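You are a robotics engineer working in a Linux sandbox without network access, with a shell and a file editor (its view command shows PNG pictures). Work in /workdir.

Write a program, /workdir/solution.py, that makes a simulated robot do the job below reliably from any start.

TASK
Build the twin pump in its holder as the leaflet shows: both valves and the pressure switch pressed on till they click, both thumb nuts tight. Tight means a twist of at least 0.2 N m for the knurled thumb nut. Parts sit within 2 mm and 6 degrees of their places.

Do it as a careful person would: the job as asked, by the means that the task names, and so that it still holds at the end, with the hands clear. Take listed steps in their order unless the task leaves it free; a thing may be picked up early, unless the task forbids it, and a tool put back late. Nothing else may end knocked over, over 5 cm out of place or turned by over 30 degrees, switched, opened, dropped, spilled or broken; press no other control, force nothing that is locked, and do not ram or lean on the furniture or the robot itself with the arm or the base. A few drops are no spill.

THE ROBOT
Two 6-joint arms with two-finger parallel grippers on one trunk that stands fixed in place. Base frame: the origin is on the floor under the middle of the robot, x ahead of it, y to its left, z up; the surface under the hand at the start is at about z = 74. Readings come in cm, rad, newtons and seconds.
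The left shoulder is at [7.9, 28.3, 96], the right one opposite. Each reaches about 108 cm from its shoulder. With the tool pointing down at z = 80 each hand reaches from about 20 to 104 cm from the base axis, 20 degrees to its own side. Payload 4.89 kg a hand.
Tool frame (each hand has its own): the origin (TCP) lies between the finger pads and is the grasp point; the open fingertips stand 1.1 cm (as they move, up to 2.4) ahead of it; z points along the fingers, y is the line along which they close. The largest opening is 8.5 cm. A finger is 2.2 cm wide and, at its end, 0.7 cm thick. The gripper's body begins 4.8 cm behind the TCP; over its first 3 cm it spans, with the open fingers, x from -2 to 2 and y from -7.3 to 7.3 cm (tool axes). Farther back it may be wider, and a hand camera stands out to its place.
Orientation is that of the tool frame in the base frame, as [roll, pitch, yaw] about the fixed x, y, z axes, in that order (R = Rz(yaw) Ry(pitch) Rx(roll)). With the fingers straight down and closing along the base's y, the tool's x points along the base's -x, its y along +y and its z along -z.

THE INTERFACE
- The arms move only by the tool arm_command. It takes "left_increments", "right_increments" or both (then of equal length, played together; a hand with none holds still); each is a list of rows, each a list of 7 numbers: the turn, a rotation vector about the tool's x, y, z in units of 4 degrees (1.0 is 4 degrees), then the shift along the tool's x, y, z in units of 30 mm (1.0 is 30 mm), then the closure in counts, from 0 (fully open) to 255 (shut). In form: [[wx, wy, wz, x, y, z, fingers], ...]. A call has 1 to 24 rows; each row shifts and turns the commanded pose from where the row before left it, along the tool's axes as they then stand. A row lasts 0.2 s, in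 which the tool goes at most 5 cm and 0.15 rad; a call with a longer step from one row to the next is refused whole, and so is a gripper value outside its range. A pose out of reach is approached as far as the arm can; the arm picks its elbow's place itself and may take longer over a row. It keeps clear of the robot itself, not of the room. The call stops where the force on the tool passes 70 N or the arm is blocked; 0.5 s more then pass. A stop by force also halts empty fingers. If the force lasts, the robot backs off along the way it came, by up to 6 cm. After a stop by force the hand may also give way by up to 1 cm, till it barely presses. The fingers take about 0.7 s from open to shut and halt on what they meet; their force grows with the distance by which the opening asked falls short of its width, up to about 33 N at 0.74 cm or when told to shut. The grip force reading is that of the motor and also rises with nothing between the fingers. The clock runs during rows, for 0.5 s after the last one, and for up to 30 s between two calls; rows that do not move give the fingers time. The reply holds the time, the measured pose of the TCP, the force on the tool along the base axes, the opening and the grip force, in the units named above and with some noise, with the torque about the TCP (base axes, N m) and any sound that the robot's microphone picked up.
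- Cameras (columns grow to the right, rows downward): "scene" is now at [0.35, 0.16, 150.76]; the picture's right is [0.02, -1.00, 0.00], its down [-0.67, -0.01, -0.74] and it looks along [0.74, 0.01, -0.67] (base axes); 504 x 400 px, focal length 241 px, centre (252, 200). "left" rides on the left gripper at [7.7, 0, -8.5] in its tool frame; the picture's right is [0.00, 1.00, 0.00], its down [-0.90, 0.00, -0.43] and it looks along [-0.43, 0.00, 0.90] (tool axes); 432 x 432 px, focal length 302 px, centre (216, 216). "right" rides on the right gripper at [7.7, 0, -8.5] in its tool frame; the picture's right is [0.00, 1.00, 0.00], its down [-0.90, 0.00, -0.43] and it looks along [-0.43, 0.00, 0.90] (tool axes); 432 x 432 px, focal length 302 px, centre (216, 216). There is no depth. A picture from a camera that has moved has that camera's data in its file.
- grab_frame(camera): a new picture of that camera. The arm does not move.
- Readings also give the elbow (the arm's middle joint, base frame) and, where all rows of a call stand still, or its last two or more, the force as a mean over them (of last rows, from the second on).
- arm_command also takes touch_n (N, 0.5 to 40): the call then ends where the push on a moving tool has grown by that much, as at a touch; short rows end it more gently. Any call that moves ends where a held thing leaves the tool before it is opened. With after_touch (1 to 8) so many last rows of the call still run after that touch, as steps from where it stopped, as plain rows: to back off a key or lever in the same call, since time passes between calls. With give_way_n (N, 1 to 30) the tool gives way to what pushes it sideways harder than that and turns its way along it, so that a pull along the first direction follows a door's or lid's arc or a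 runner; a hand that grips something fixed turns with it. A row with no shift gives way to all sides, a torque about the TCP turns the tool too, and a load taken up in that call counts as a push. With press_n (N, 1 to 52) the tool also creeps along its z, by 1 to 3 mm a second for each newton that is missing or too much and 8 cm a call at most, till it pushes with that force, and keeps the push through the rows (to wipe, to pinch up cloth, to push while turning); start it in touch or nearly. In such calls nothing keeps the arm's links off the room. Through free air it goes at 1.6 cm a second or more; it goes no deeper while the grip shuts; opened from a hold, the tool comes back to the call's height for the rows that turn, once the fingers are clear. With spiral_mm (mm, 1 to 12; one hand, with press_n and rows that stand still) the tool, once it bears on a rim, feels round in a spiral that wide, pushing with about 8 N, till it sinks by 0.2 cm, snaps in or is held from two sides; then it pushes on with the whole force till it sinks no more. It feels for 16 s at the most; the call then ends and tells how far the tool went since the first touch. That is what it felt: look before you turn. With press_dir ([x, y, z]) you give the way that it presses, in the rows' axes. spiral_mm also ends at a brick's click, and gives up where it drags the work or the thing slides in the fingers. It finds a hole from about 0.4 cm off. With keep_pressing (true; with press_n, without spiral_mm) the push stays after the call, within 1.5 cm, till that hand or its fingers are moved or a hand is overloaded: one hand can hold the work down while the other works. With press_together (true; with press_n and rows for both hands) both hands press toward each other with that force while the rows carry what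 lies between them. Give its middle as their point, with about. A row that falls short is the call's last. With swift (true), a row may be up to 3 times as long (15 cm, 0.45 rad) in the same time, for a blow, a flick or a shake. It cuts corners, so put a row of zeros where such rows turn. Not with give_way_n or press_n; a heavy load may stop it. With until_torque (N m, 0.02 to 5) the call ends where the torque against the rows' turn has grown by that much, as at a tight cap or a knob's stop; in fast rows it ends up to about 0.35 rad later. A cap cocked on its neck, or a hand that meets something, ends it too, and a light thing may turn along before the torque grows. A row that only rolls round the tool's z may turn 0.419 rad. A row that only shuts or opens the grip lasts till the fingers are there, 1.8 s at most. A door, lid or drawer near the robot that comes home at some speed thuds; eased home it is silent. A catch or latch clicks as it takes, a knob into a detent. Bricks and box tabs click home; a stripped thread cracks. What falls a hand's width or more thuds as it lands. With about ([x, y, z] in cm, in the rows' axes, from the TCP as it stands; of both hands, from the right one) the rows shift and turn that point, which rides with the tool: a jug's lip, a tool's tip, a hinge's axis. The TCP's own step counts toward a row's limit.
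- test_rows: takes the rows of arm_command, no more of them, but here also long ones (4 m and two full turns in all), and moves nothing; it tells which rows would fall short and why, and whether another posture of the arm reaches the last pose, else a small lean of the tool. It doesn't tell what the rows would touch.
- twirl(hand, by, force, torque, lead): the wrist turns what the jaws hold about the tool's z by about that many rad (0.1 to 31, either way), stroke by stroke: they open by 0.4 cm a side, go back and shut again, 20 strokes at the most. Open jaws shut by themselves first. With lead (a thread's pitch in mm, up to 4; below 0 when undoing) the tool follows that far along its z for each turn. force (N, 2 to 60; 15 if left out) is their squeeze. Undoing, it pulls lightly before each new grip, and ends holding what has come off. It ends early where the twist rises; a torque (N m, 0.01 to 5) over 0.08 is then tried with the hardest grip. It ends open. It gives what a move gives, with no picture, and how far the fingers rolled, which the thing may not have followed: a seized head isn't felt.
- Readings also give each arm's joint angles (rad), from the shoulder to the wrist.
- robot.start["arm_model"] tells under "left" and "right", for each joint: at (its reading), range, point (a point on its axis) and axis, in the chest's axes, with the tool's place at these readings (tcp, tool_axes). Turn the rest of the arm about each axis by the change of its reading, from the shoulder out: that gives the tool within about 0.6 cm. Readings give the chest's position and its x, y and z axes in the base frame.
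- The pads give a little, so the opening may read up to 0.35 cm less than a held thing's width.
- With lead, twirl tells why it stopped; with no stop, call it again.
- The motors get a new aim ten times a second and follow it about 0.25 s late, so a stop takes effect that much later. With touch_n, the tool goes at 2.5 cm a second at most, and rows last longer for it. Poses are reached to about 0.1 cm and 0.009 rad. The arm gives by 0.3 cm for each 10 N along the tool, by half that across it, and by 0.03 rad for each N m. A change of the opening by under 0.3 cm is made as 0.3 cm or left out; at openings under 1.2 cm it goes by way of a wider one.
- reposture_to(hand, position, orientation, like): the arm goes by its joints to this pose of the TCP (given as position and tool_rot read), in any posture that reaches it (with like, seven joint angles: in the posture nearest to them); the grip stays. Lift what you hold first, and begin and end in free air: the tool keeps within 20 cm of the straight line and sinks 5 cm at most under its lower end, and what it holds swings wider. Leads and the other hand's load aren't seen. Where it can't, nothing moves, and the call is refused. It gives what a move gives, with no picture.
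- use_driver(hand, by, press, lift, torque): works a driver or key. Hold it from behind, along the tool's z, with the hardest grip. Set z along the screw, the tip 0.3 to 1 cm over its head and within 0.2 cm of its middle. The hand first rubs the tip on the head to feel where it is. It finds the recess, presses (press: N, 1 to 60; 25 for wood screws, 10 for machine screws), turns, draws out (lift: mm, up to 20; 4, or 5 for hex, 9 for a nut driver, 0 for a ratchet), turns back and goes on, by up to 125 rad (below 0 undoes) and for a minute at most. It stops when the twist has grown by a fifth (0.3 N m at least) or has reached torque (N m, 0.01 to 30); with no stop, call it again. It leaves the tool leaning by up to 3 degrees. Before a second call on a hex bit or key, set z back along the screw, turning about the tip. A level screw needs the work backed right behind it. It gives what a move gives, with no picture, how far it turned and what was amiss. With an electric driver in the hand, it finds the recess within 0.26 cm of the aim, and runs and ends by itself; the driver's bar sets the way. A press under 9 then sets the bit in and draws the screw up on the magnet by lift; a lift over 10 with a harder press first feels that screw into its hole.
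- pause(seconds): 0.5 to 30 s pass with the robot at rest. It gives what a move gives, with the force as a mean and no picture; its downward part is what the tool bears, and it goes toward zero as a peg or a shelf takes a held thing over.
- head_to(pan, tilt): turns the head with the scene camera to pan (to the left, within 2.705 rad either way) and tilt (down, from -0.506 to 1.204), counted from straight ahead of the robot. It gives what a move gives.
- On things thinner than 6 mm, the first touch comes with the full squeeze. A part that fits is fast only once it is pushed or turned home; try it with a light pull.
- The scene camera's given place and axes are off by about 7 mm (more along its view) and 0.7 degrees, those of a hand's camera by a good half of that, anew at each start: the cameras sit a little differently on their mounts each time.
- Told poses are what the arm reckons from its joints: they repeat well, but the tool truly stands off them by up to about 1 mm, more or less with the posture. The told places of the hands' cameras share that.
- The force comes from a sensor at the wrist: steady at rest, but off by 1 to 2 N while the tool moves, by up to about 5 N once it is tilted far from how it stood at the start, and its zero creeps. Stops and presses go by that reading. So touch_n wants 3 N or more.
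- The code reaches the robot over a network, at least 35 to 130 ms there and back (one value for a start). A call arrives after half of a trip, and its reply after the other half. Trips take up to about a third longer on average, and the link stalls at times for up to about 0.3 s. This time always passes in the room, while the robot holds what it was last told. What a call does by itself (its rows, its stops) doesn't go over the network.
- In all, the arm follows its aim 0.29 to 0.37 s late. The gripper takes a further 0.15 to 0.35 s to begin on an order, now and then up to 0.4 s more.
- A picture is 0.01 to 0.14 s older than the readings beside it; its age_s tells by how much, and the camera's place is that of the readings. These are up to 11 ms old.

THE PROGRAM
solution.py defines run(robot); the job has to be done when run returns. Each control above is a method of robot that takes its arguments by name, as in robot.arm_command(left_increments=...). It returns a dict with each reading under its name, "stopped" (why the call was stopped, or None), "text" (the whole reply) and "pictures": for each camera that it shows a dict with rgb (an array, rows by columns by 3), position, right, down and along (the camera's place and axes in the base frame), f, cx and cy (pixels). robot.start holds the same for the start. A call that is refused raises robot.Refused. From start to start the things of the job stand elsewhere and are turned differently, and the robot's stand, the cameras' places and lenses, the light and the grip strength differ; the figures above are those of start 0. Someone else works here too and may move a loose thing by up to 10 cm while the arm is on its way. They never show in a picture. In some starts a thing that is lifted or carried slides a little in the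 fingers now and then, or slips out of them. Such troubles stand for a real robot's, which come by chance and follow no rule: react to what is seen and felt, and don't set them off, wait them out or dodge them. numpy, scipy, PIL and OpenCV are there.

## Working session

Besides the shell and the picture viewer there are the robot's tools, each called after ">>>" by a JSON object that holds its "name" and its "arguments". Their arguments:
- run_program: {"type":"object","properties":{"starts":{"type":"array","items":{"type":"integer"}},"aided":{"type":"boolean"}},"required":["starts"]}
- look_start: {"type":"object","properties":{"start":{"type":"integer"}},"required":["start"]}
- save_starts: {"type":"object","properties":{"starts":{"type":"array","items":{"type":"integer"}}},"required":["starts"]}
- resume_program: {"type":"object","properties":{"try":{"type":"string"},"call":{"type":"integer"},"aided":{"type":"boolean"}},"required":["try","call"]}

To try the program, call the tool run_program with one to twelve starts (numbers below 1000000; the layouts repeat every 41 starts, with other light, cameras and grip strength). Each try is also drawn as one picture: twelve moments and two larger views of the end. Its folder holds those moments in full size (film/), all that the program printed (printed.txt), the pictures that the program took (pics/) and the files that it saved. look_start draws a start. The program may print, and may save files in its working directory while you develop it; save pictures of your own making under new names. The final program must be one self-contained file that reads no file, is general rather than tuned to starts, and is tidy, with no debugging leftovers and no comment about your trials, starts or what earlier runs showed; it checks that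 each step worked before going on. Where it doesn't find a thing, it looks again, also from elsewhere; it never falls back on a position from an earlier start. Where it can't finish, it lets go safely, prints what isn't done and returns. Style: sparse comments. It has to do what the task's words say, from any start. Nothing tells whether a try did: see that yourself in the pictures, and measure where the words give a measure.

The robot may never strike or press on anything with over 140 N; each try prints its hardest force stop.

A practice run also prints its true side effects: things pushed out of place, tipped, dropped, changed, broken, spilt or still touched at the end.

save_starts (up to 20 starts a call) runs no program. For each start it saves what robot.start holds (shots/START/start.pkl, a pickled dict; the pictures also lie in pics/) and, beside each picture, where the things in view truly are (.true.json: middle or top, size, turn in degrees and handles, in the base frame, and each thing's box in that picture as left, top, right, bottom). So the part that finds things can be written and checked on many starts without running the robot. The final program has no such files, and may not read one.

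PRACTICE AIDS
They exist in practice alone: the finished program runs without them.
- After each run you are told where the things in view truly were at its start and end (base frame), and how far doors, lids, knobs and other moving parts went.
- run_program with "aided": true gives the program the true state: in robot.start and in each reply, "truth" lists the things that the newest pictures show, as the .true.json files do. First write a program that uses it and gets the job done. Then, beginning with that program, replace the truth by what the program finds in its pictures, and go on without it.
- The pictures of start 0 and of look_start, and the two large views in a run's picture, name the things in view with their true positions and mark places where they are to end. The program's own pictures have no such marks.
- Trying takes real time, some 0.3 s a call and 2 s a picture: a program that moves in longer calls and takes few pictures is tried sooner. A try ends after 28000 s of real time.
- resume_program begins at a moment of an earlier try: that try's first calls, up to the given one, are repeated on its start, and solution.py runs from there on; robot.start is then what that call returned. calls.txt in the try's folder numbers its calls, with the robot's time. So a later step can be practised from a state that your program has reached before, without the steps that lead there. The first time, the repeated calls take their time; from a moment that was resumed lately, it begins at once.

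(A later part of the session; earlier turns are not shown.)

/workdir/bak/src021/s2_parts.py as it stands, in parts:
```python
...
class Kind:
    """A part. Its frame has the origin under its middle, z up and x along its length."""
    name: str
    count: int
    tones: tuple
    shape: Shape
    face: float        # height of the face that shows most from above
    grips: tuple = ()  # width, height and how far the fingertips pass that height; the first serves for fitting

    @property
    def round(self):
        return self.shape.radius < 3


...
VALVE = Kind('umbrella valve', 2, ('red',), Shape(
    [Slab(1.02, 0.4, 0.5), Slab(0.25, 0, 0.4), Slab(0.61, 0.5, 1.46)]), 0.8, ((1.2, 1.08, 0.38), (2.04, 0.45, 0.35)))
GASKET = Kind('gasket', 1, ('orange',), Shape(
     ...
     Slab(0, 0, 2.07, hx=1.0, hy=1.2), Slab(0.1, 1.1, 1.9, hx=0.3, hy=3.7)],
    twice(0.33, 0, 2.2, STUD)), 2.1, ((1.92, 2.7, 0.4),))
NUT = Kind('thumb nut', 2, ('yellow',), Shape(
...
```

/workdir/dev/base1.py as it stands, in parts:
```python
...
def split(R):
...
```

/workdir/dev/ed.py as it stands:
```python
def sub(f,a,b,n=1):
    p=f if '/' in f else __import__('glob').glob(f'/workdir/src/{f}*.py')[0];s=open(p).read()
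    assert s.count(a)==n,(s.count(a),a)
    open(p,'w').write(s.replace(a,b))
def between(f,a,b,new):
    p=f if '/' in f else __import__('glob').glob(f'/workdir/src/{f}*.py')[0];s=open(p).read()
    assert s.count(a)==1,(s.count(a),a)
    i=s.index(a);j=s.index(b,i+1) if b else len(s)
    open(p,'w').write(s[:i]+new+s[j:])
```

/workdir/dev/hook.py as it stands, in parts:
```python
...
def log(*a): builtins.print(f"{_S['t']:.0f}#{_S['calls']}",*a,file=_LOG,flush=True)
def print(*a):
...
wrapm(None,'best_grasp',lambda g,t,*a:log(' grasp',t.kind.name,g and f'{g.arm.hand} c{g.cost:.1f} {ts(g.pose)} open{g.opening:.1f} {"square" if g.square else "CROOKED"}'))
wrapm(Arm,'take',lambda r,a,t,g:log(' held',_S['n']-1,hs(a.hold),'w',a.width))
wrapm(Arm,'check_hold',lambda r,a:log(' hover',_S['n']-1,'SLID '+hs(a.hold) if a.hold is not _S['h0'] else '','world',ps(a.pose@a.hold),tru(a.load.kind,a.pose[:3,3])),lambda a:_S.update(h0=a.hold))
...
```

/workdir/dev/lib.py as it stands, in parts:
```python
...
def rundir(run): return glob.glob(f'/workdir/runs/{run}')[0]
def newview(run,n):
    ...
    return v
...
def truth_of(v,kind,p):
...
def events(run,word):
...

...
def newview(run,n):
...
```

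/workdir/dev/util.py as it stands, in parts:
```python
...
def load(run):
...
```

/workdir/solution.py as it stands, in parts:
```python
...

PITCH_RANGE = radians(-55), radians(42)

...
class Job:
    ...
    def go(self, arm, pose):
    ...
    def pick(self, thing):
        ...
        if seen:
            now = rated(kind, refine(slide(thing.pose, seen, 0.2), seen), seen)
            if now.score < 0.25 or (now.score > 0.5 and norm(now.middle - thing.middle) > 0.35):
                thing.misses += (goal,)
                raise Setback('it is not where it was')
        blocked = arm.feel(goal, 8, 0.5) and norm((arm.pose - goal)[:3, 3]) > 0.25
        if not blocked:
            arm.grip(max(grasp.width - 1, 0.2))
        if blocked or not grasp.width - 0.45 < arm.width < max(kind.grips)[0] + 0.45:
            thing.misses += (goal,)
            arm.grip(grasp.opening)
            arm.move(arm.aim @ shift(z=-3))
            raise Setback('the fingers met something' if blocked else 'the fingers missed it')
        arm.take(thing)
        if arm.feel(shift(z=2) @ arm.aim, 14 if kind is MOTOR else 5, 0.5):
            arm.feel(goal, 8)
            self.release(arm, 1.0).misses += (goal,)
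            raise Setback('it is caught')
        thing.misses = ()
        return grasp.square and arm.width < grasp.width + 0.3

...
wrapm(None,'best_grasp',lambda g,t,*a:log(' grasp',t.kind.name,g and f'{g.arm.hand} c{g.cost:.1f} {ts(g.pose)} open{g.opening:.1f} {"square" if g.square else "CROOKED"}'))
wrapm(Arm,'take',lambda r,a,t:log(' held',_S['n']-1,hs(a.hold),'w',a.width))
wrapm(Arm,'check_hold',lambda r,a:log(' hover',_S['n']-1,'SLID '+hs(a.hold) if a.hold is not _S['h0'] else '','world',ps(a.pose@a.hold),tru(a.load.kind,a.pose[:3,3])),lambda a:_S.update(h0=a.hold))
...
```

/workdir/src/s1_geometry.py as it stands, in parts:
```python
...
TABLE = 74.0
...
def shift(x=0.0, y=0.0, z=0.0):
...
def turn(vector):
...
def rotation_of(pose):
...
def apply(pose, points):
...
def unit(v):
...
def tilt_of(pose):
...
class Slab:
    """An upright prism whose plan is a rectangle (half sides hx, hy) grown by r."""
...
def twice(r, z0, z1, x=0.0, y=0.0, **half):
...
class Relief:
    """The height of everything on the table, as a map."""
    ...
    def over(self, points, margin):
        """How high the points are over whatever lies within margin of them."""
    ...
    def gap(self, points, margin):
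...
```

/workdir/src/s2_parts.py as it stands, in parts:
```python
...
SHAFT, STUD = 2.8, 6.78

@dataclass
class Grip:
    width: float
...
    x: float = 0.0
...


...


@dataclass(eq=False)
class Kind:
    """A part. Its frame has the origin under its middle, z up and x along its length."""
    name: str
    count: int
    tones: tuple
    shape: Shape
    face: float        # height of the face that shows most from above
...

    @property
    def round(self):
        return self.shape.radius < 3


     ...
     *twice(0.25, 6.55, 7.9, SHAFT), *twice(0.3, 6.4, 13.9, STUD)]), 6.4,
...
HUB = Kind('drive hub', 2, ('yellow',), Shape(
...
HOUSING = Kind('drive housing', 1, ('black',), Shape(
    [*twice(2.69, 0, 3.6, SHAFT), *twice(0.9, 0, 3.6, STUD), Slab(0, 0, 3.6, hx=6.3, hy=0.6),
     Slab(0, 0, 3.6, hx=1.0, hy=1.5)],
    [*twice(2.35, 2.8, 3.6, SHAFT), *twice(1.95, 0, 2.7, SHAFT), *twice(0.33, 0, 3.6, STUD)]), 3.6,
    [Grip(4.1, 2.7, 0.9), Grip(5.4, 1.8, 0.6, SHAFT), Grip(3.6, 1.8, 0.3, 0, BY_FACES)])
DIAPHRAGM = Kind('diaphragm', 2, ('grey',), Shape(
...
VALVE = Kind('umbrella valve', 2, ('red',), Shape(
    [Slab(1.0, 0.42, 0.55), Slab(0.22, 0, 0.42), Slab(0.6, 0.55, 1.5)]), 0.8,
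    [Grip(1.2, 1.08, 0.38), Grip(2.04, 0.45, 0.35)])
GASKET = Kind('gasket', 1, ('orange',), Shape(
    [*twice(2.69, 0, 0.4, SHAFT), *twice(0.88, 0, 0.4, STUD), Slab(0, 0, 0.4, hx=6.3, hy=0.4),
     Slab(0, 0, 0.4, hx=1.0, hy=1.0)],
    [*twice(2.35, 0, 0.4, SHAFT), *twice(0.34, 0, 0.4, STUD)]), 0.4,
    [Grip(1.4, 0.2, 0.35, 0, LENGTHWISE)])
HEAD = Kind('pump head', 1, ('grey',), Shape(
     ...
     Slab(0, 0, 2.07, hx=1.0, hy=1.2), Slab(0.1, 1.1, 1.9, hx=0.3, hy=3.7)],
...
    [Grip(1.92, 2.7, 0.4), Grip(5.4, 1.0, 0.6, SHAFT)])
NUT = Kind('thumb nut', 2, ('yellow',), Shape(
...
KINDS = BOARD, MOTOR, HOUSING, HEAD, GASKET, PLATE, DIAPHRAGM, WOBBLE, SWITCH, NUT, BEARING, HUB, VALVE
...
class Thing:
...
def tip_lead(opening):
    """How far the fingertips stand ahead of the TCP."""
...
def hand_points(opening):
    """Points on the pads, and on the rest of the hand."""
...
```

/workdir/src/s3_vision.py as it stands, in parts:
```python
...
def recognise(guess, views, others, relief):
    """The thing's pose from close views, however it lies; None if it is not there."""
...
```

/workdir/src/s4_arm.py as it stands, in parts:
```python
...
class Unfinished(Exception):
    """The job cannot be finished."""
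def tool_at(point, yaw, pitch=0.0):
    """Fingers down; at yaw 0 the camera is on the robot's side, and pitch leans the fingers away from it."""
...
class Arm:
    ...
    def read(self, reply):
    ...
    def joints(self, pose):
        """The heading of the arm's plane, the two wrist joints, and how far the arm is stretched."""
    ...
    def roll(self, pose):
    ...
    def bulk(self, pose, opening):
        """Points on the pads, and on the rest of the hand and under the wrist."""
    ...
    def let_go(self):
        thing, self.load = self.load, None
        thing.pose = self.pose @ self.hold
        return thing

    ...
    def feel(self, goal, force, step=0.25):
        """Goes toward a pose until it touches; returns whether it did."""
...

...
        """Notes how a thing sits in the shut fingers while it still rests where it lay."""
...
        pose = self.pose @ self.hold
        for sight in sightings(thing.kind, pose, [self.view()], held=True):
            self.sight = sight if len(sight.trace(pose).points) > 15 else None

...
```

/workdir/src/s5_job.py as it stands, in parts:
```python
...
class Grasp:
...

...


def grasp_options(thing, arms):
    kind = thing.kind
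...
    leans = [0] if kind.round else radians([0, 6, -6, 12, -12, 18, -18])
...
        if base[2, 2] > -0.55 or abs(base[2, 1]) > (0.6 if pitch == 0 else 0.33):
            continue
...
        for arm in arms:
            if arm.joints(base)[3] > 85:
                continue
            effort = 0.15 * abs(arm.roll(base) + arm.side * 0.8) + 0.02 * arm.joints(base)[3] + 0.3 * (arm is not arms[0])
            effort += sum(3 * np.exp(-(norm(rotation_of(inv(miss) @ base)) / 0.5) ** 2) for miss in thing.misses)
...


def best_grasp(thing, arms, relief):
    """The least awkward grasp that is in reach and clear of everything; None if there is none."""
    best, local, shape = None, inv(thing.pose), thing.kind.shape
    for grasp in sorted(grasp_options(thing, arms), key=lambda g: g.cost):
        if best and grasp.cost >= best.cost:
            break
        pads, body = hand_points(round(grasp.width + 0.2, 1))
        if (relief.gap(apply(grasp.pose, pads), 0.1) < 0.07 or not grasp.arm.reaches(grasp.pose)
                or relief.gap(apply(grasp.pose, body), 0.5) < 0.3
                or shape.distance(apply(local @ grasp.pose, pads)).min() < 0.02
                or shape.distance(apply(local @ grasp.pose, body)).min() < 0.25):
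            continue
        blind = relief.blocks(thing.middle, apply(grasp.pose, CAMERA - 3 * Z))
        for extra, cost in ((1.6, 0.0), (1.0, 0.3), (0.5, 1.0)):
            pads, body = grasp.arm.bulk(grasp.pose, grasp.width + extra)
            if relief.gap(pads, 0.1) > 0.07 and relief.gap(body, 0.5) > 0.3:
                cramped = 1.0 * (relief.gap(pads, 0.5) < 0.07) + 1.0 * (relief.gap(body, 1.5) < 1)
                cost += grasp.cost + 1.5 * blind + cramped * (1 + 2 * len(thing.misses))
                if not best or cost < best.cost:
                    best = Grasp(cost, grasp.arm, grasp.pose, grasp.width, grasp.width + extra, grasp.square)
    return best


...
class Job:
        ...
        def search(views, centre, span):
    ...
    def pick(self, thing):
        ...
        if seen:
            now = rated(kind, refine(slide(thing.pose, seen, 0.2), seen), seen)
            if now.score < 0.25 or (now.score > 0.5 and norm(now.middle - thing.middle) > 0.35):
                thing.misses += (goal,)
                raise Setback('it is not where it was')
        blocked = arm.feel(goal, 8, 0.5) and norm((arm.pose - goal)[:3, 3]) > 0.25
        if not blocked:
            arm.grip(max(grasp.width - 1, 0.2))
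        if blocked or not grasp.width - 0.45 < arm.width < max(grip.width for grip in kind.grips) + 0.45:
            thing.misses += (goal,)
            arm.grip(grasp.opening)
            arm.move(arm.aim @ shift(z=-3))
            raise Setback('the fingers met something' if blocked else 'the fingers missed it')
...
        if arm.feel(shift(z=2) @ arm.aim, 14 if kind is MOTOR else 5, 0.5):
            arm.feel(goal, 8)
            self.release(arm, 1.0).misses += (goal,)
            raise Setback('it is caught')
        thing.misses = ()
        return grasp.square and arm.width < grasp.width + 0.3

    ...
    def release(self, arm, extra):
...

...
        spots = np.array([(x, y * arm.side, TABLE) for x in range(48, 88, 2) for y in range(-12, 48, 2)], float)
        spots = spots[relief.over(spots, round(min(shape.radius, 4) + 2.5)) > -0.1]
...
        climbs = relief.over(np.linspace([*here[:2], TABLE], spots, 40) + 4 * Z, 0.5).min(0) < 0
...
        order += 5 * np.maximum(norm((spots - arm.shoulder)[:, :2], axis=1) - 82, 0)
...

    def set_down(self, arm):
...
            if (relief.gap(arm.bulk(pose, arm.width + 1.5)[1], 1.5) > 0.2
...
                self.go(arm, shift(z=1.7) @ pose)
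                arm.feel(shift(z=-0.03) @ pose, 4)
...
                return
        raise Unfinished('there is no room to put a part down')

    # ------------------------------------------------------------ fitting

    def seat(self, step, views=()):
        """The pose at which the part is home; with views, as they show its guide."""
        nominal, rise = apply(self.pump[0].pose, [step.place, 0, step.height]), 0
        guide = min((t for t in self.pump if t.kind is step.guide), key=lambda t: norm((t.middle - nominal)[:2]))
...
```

View /workdir/pics/t.png

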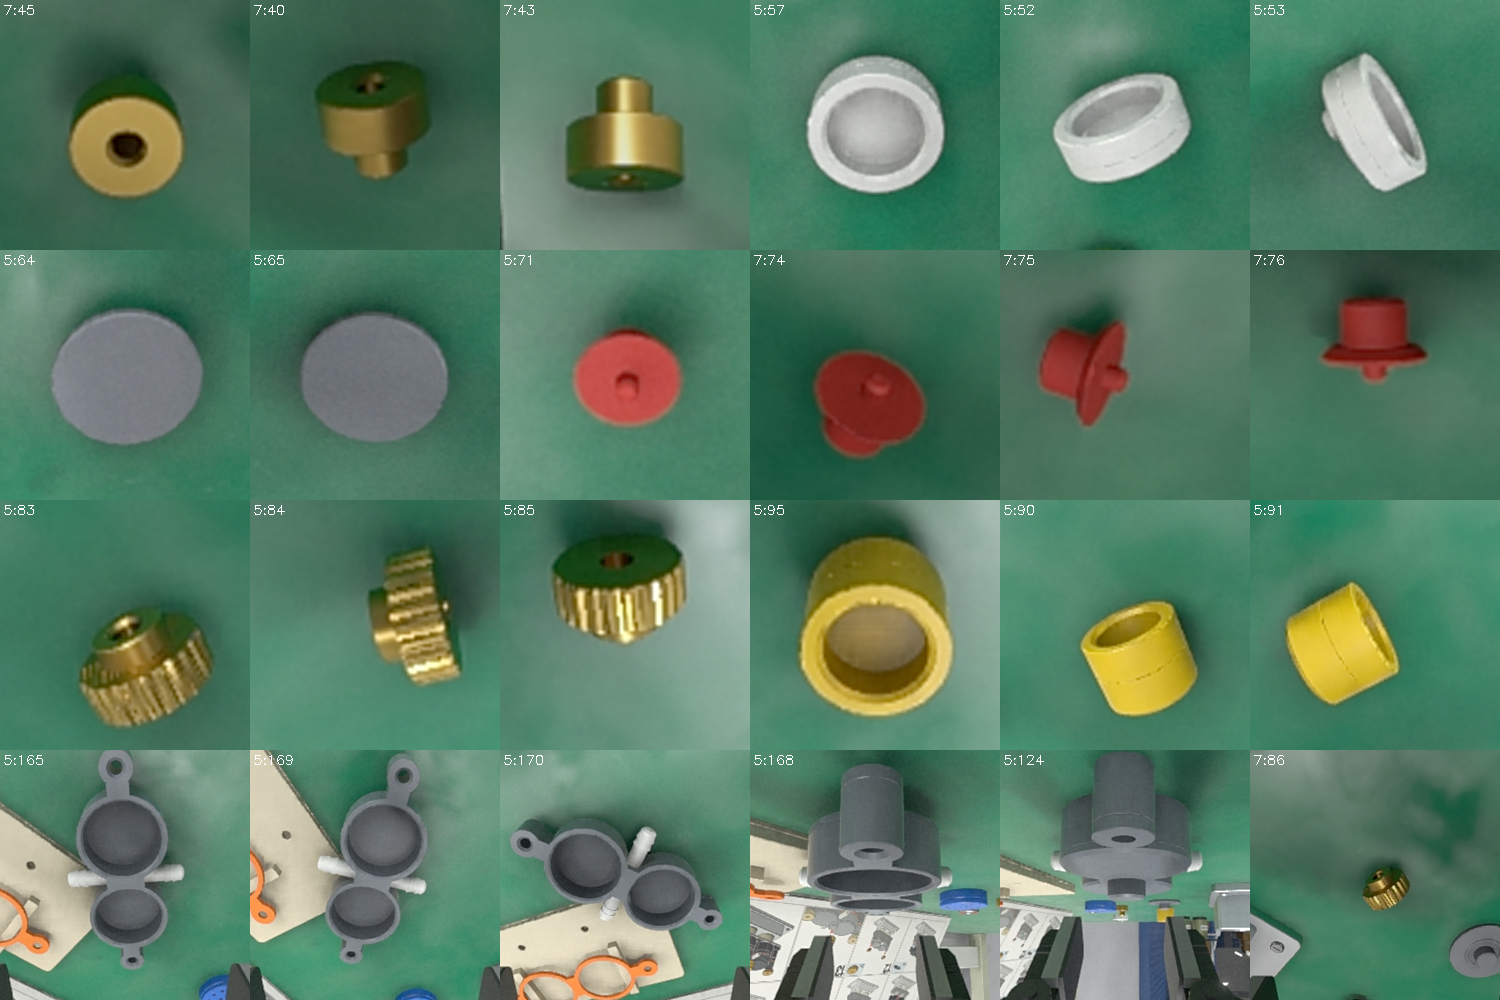

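```bash
cd /workdir/dev && python - <<'E'
from ed import *
import re
sub('s2','''@dataclass(eq=False)
class Kind:''','''@dataclass
class Grip:
    width: float
    level: float             # height of the place gripped
    depth: float             # how far the fingertips pass that place
    x: float = 0.0
    swing: tuple = (0, 0, 0)  # turns the closing line from the part's y


LENGTHWISE, BY_FACES = (0, 0, pi / 2), (pi / 2, 0, 0)


@dataclass(eq=False)
class Kind:''')
sub('s2',"    grips: tuple = ()  # width, height and how far the fingertips pass that height; the first serves for fitting","    grips: list = ()   # the first serves for fitting")
p='/workdir/src/s2_parts.py';s=open(p).read()
s=re.sub(r', \(((?:\([\d., ]+\),? ?)+)\)\)\n',lambda m:',\n    ['+', '.join('Grip'+g for g in re.findall(r'\([\d., ]+\)',m[1]))+'])\n',s);open(p,'w').write(s)
sub('s2',"[Grip(5.2, 6.15, 0.85)]","[Grip(5.2, 6.15, 0.85), Grip(5.2, 6.15, 0.85, SHAFT), Grip(3.7, 2.5, 0.8, SHAFT, LENGTHWISE)]")
sub('s2',"[Grip(4.1, 2.7, 0.9)]","[Grip(4.1, 2.7, 0.9), Grip(5.4, 1.8, 0.6, SHAFT), Grip(3.6, 1.8, 0.3, 0, BY_FACES)]")
sub('s2',"[Grip(1.4, 0.2, 0.35)]","[Grip(1.4, 0.2, 0.35, 0, LENGTHWISE)]")
sub('s2',"[Grip(1.92, 2.7, 0.4)]","[Grip(1.92, 2.7, 0.4), Grip(5.4, 1.0, 0.6, SHAFT)]")
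sub('s2',"    twice(0.33, 0, 2.2, STUD)), 2.1,","    [*twice(0.33, 0, 2.2, STUD), *twice(2.35, 0, 1.4, SHAFT)]), 2.1,")
sub('s2',"[Slab(1.02, 0.4, 0.5), Slab(0.25, 0, 0.4), Slab(0.61, 0.5, 1.46)]","[Slab(1.0, 0.42, 0.55), Slab(0.22, 0, 0.42), Slab(0.6, 0.55, 1.5)]")
between('s5',"PITCH_RANGE =","@dataclass\nclass Grasp","")
between('s5',"def grasp_options(","def best_grasp",'''def righting(hold):
    """How the tool must lean for a thing so held to be upright, and what share of that it can over the table."""
    x, y, z = hold[:3, 2]
    lean = np.arctan2(np.hypot(x, y), -z) * unit(np.array([y, -x, 0]))
    return lean, 1 / max(1, norm(lean[:2] / radians([45, 42 if lean[1] > 0 else 55])))


def grasp_options(thing, arms):
    kind = thing.kind
    spins = radians(np.arange(0, 360, 15)) if kind.round else (0, pi)
    leans = [0] if kind.round else radians([0, 6, -6, 12, -12, 18, -18])
    places = [(grip, thing.pose @ shift(x, 0, grip.level) @ turn(grip.swing)) for grip in kind.grips for x in {grip.x, -grip.x}]
    for (grip, place), spin, pitch, lean in product(places, spins, radians(np.arange(-180, 180, 6)), leans):
        base = place @ tool_at(0 * Z, spin, pitch) @ turn(lean * X)
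        if base[2, 2] > -0.55 or abs(base[2, 1]) > (0.6 if pitch == 0 else 0.33):
            continue
        spare = grip is not kind.grips[0]
        crooked = spare or pitch != 0 or lean != 0
        needed, share = righting(inv(base) @ thing.pose)
        cost = 4.2 * crooked + spare + grip.x + (12 - 10 * share) * norm(needed) + 6 * abs(lean) + 2 * abs(base[2, 1])
        base = base @ shift(z=grip.depth - tip_lead(grip.width))
        for arm in arms:
            if arm.joints(base)[3] > 85:
                continue
            effort = 0.15 * abs(arm.roll(base) + arm.side * 0.8) + 0.02 * arm.joints(base)[3] + 0.3 * (arm is not arms[0])
            effort += sum(3 * np.exp(-(norm(rotation_of(inv(miss) @ base)) / 0.5) ** 2) for miss in thing.misses)
            for offset, back in product((0, 0.35, -0.35, 0.7, -0.7), (0, 0.12, 0.24, -0.3)[:3 + crooked]):
                yield Grasp(cost + effort + 1.5 * abs(offset) + 4 * back, arm, base @ shift(offset, 0, -back),
                            grip.width, 0.0, not crooked)


''')
sub('s5',"max(kind.grips)[0] + 0.45","max(grip.width for grip in kind.grips) + 0.45")
sub('s5',"        arm.take(thing)\n","        arm.take(thing, goal)\n")
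between('s4',"    def take(self","        pose = self.pose @ self.hold\n        for sight",'''    def take(self, thing, planned):
        """Notes how a thing sits in the shut fingers while it still rests where it lay."""
        x, _, z = apply(inv(self.pose) @ planned, 2 * Z) - 2 * Z
        x *= thing.kind not in (HOUSING, GASKET)  # their waists settle on the pads
        self.load, self.hold, self.sight = thing, shift(x, 0, z) @ inv(planned) @ thing.pose, None
''')
between('s5',"    def set_down(self","    # ------------------------------------------------------------ fitting",'''    def resting_poses(self, arm, relief):
        """Tool poses that stand the held part on the table, the most upright and handiest first."""
        shape, here = arm.load.kind.shape, (arm.pose @ arm.hold)[:3, 3]
        lean, share = righting(arm.hold)
        room = min(shape.radius, 4) + 2.5 + shape.radius * (share < 0.8)
        spots = np.array([(x, y * arm.side, TABLE) for x in range(48, 88, 2) for y in range(-12, 48, 2)], float)
        spots = spots[relief.over(spots, round(min(shape.radius, 4) + 2.5)) > -0.1]
        crowded = (relief.over(spots + 5 * Z, 12) < 0) | (relief.over(spots, round(room)) < -0.1)
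        climbs = relief.over(np.linspace([*here[:2], TABLE], spots, 40) + 4 * Z, 0.5).min(0) < 0
        order = norm(spots - here, axis=1) + 30 * crowded + 25 * climbs
        order += 5 * np.maximum(norm((spots - arm.shoulder)[:, :2], axis=1) - 82, 0)
        for part in (1, 0.85, 0.7, 0.4, 0):
            lying = turn(inv(arm.hold)[:3, :3] @ lean * (1 - part * share))
            lying = shift(z=-apply(lying, shape.skin)[:, 2].min()) @ lying @ inv(arm.hold)
            pads, body = (apply(lying, points)[:, 2].min() for points in hand_points(round(arm.width + 1.5, 1)))
            for spot in spots[np.argsort(order)] if pads > -0.6 and body > 0.3 else ():
                poses = [shift(*spot - min(pads, 0) * Z) @ turn(yaw * Z) @ lying for yaw in radians(np.arange(0, 360, 20))]
                yield from sorted(filter(arm.reaches, poses), key=lambda pose: abs(arm.roll(pose) - arm.roll(arm.pose)))

    def set_down(self, arm):
        relief = self.relief(cell=0.5)
        for pose in self.resting_poses(arm, relief):
            if (relief.gap(arm.bulk(pose, arm.width + 1.5)[1], 1.5) > 0.2
                    and relief.gap(apply(pose @ arm.hold, arm.load.kind.shape.skin), 2.5) > -0.1):
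                self.go(arm, shift(z=1.7) @ pose)
                arm.feel(shift(z=-0.03) @ pose, 4)
                self.release(arm, 1.5).fell = tilt_of(pose @ arm.hold) > 0.1
                return
        raise Unfinished('there is no room to put a part down')

''')
sub('./hook.py',"lambda r,a,t:log(' held'","lambda r,a,t,g:log(' held'")
E
sed -n '/^MOTOR/,/^KINDS/p' ../src/s2_parts.py | head -12
cat > t8.py <<'E'
# recognise benchmark: caches all inspections of the given runs; prints those that disagree with the truth
from lib import *
from lib import _nv
from multiprocessing import Pool
cv2.setNumThreads(1)
def one(run):
  rng=np.random.default_rng(0);out=[];n=0;G=np.load(rundir(run)+'/ground.npy')
  for ns,rest in events(run,'seen'):
    k=next(k for k in KINDS if rest.strip().startswith(k.name))
    if 'None' in rest or 'TRUE' not in rest or (ONLY and not any(o in k.name for o in ONLY)): continue
    p=np.array(re.search(r'\[(.*?)\]',rest)[1].split(),float);V=[newview(run,n) for n in ns];t=truth_of(V[-1],k,p+k.shape.middle)
    T=shift(*t['centre'][:2],t['foot_top_z'][0])@turn(radians(t['yaw'])*Z)
    if t['tilt']>2 or norm((T[:3,3]-p)[:2])>1: continue
    oth=[x for x in V[0].pump+V[0].loose if not(x.kind is k and norm((x.pose-T)[:2,3])<2)]
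    e=.15 if T[2,3]>76 else .5
    t0=time.time();r=recognise(Thing(k,shift(*rng.uniform(-e,e,3)*[1,1,.3])@T@turn(rng.uniform(-.1,.1)*e*Z),fell=FELL),V,oth,Relief(oth,G));n+=1
    if not r or norm((r.pose-T)[:2,3])>.17 or abs((r.pose-T)[2,3])>.2 or tilt_of(r.pose)>0.01 or r.score<.55: out.append(f'{run} {ns} {k.name} {T[2,3]} '+(f'{(r.pose-T)[:3,3].round(2)} t{np.degrees(tilt_of(r.pose)):.0f} s{r.score:.2f}' if r else 'None'))
  return out,n
FELL='fell' in sys.argv;ONLY=[a[2:] for a in sys.argv if a[:2]=='k=']
runs=[d.split('/')[-1] for a in sys.argv[1:] for d in sorted(glob.glob(f'/workdir/runs/{a}*')) if '021_start7' not in d]
R=Pool(2).map(one,runs,1)
for o,n in R: o and print(*o,sep='\n')
print(sum(n for _,n in R))
E
time OMP_NUM_THREADS=1 python t8.py 021
```

```text
MOTOR = Kind('motor unit', 1, ('black',), Shape(
    [Slab(2.58, 5.9, 6.4, hx=5.15), *twice(1.85, 0, 5.9, SHAFT), *twice(0.6, 6.4, 6.55, SHAFT),
     *twice(0.25, 6.55, 7.9, SHAFT), *twice(0.3, 6.4, 13.9, STUD)]), 6.4,
    [Grip(5.2, 6.15, 0.85), Grip(5.2, 6.15, 0.85, SHAFT), Grip(3.7, 2.5, 0.8, SHAFT, LENGTHWISE)])
HUB = Kind('drive hub', 2, ('yellow',), Shape(
    [Slab(0.98, 0, 0.9), Slab(0.5, 0.9, 1.7)], [Slab(0.26, 0, 1.7)]), 0.9,
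    [Grip(2.0, 0.55, 0.35)])
BEARING = Kind('bearing', 2, ('red', 'white', 'grey'), Shape(
    [Slab(1.27, 0, 0.8)], [Slab(0.53, 0, 0.8)], [Slab(0.74, 0, 0.8), Slab(1.07, 0, 0.8)]), 0.8,
    [Grip(2.56, 0.45, 0.3)])
WOBBLE = Kind('wobble plate', 2, ('white',), Shape(
    [Slab(1.79, 0, 1.25)], [Slab(1.35, 0, 0.6)]), 1.25,
021_start18 [74, 75] motor unit 74.0 [-0.04 -0.02  0.  ] t0 s0.50
021_start18 [220, 221] gasket 75.7 [0.03 0.02 0.05] t2 s0.75
021_start3 [204, 205] gasket 75.7 [-0.04  0.04 -0.01] t2 s0.72
021_start5 [173, 174] gasket 84.7 [0.01 0.03 0.2 ] t2 s0.67
021_start6 [176, 177] diaphragm 83.8 [-0.08 -0.    0.16] t0 s0.52
021_start6 [195, 196] valve plate 74.0 [-0.04 -0.01  0.  ] t0 s0.54
021_start9 [118, 119] diaphragm 83.8 [ 0.15 -0.12  0.85] t5 s0.58
327
real	2m3.615s
user	3m44.236s
sys	0m8.367s
```

```bash
cd /workdir && ls && wc -l src/*
```

```text
bak
dev
log.txt
pics
runs
shots
solution.py
src
start0
tab.py
  206 src/s1_geometry.py
  152 src/s2_parts.py
  394 src/s3_vision.py
  205 src/s4_arm.py
  500 src/s5_job.py
 1457 total
```

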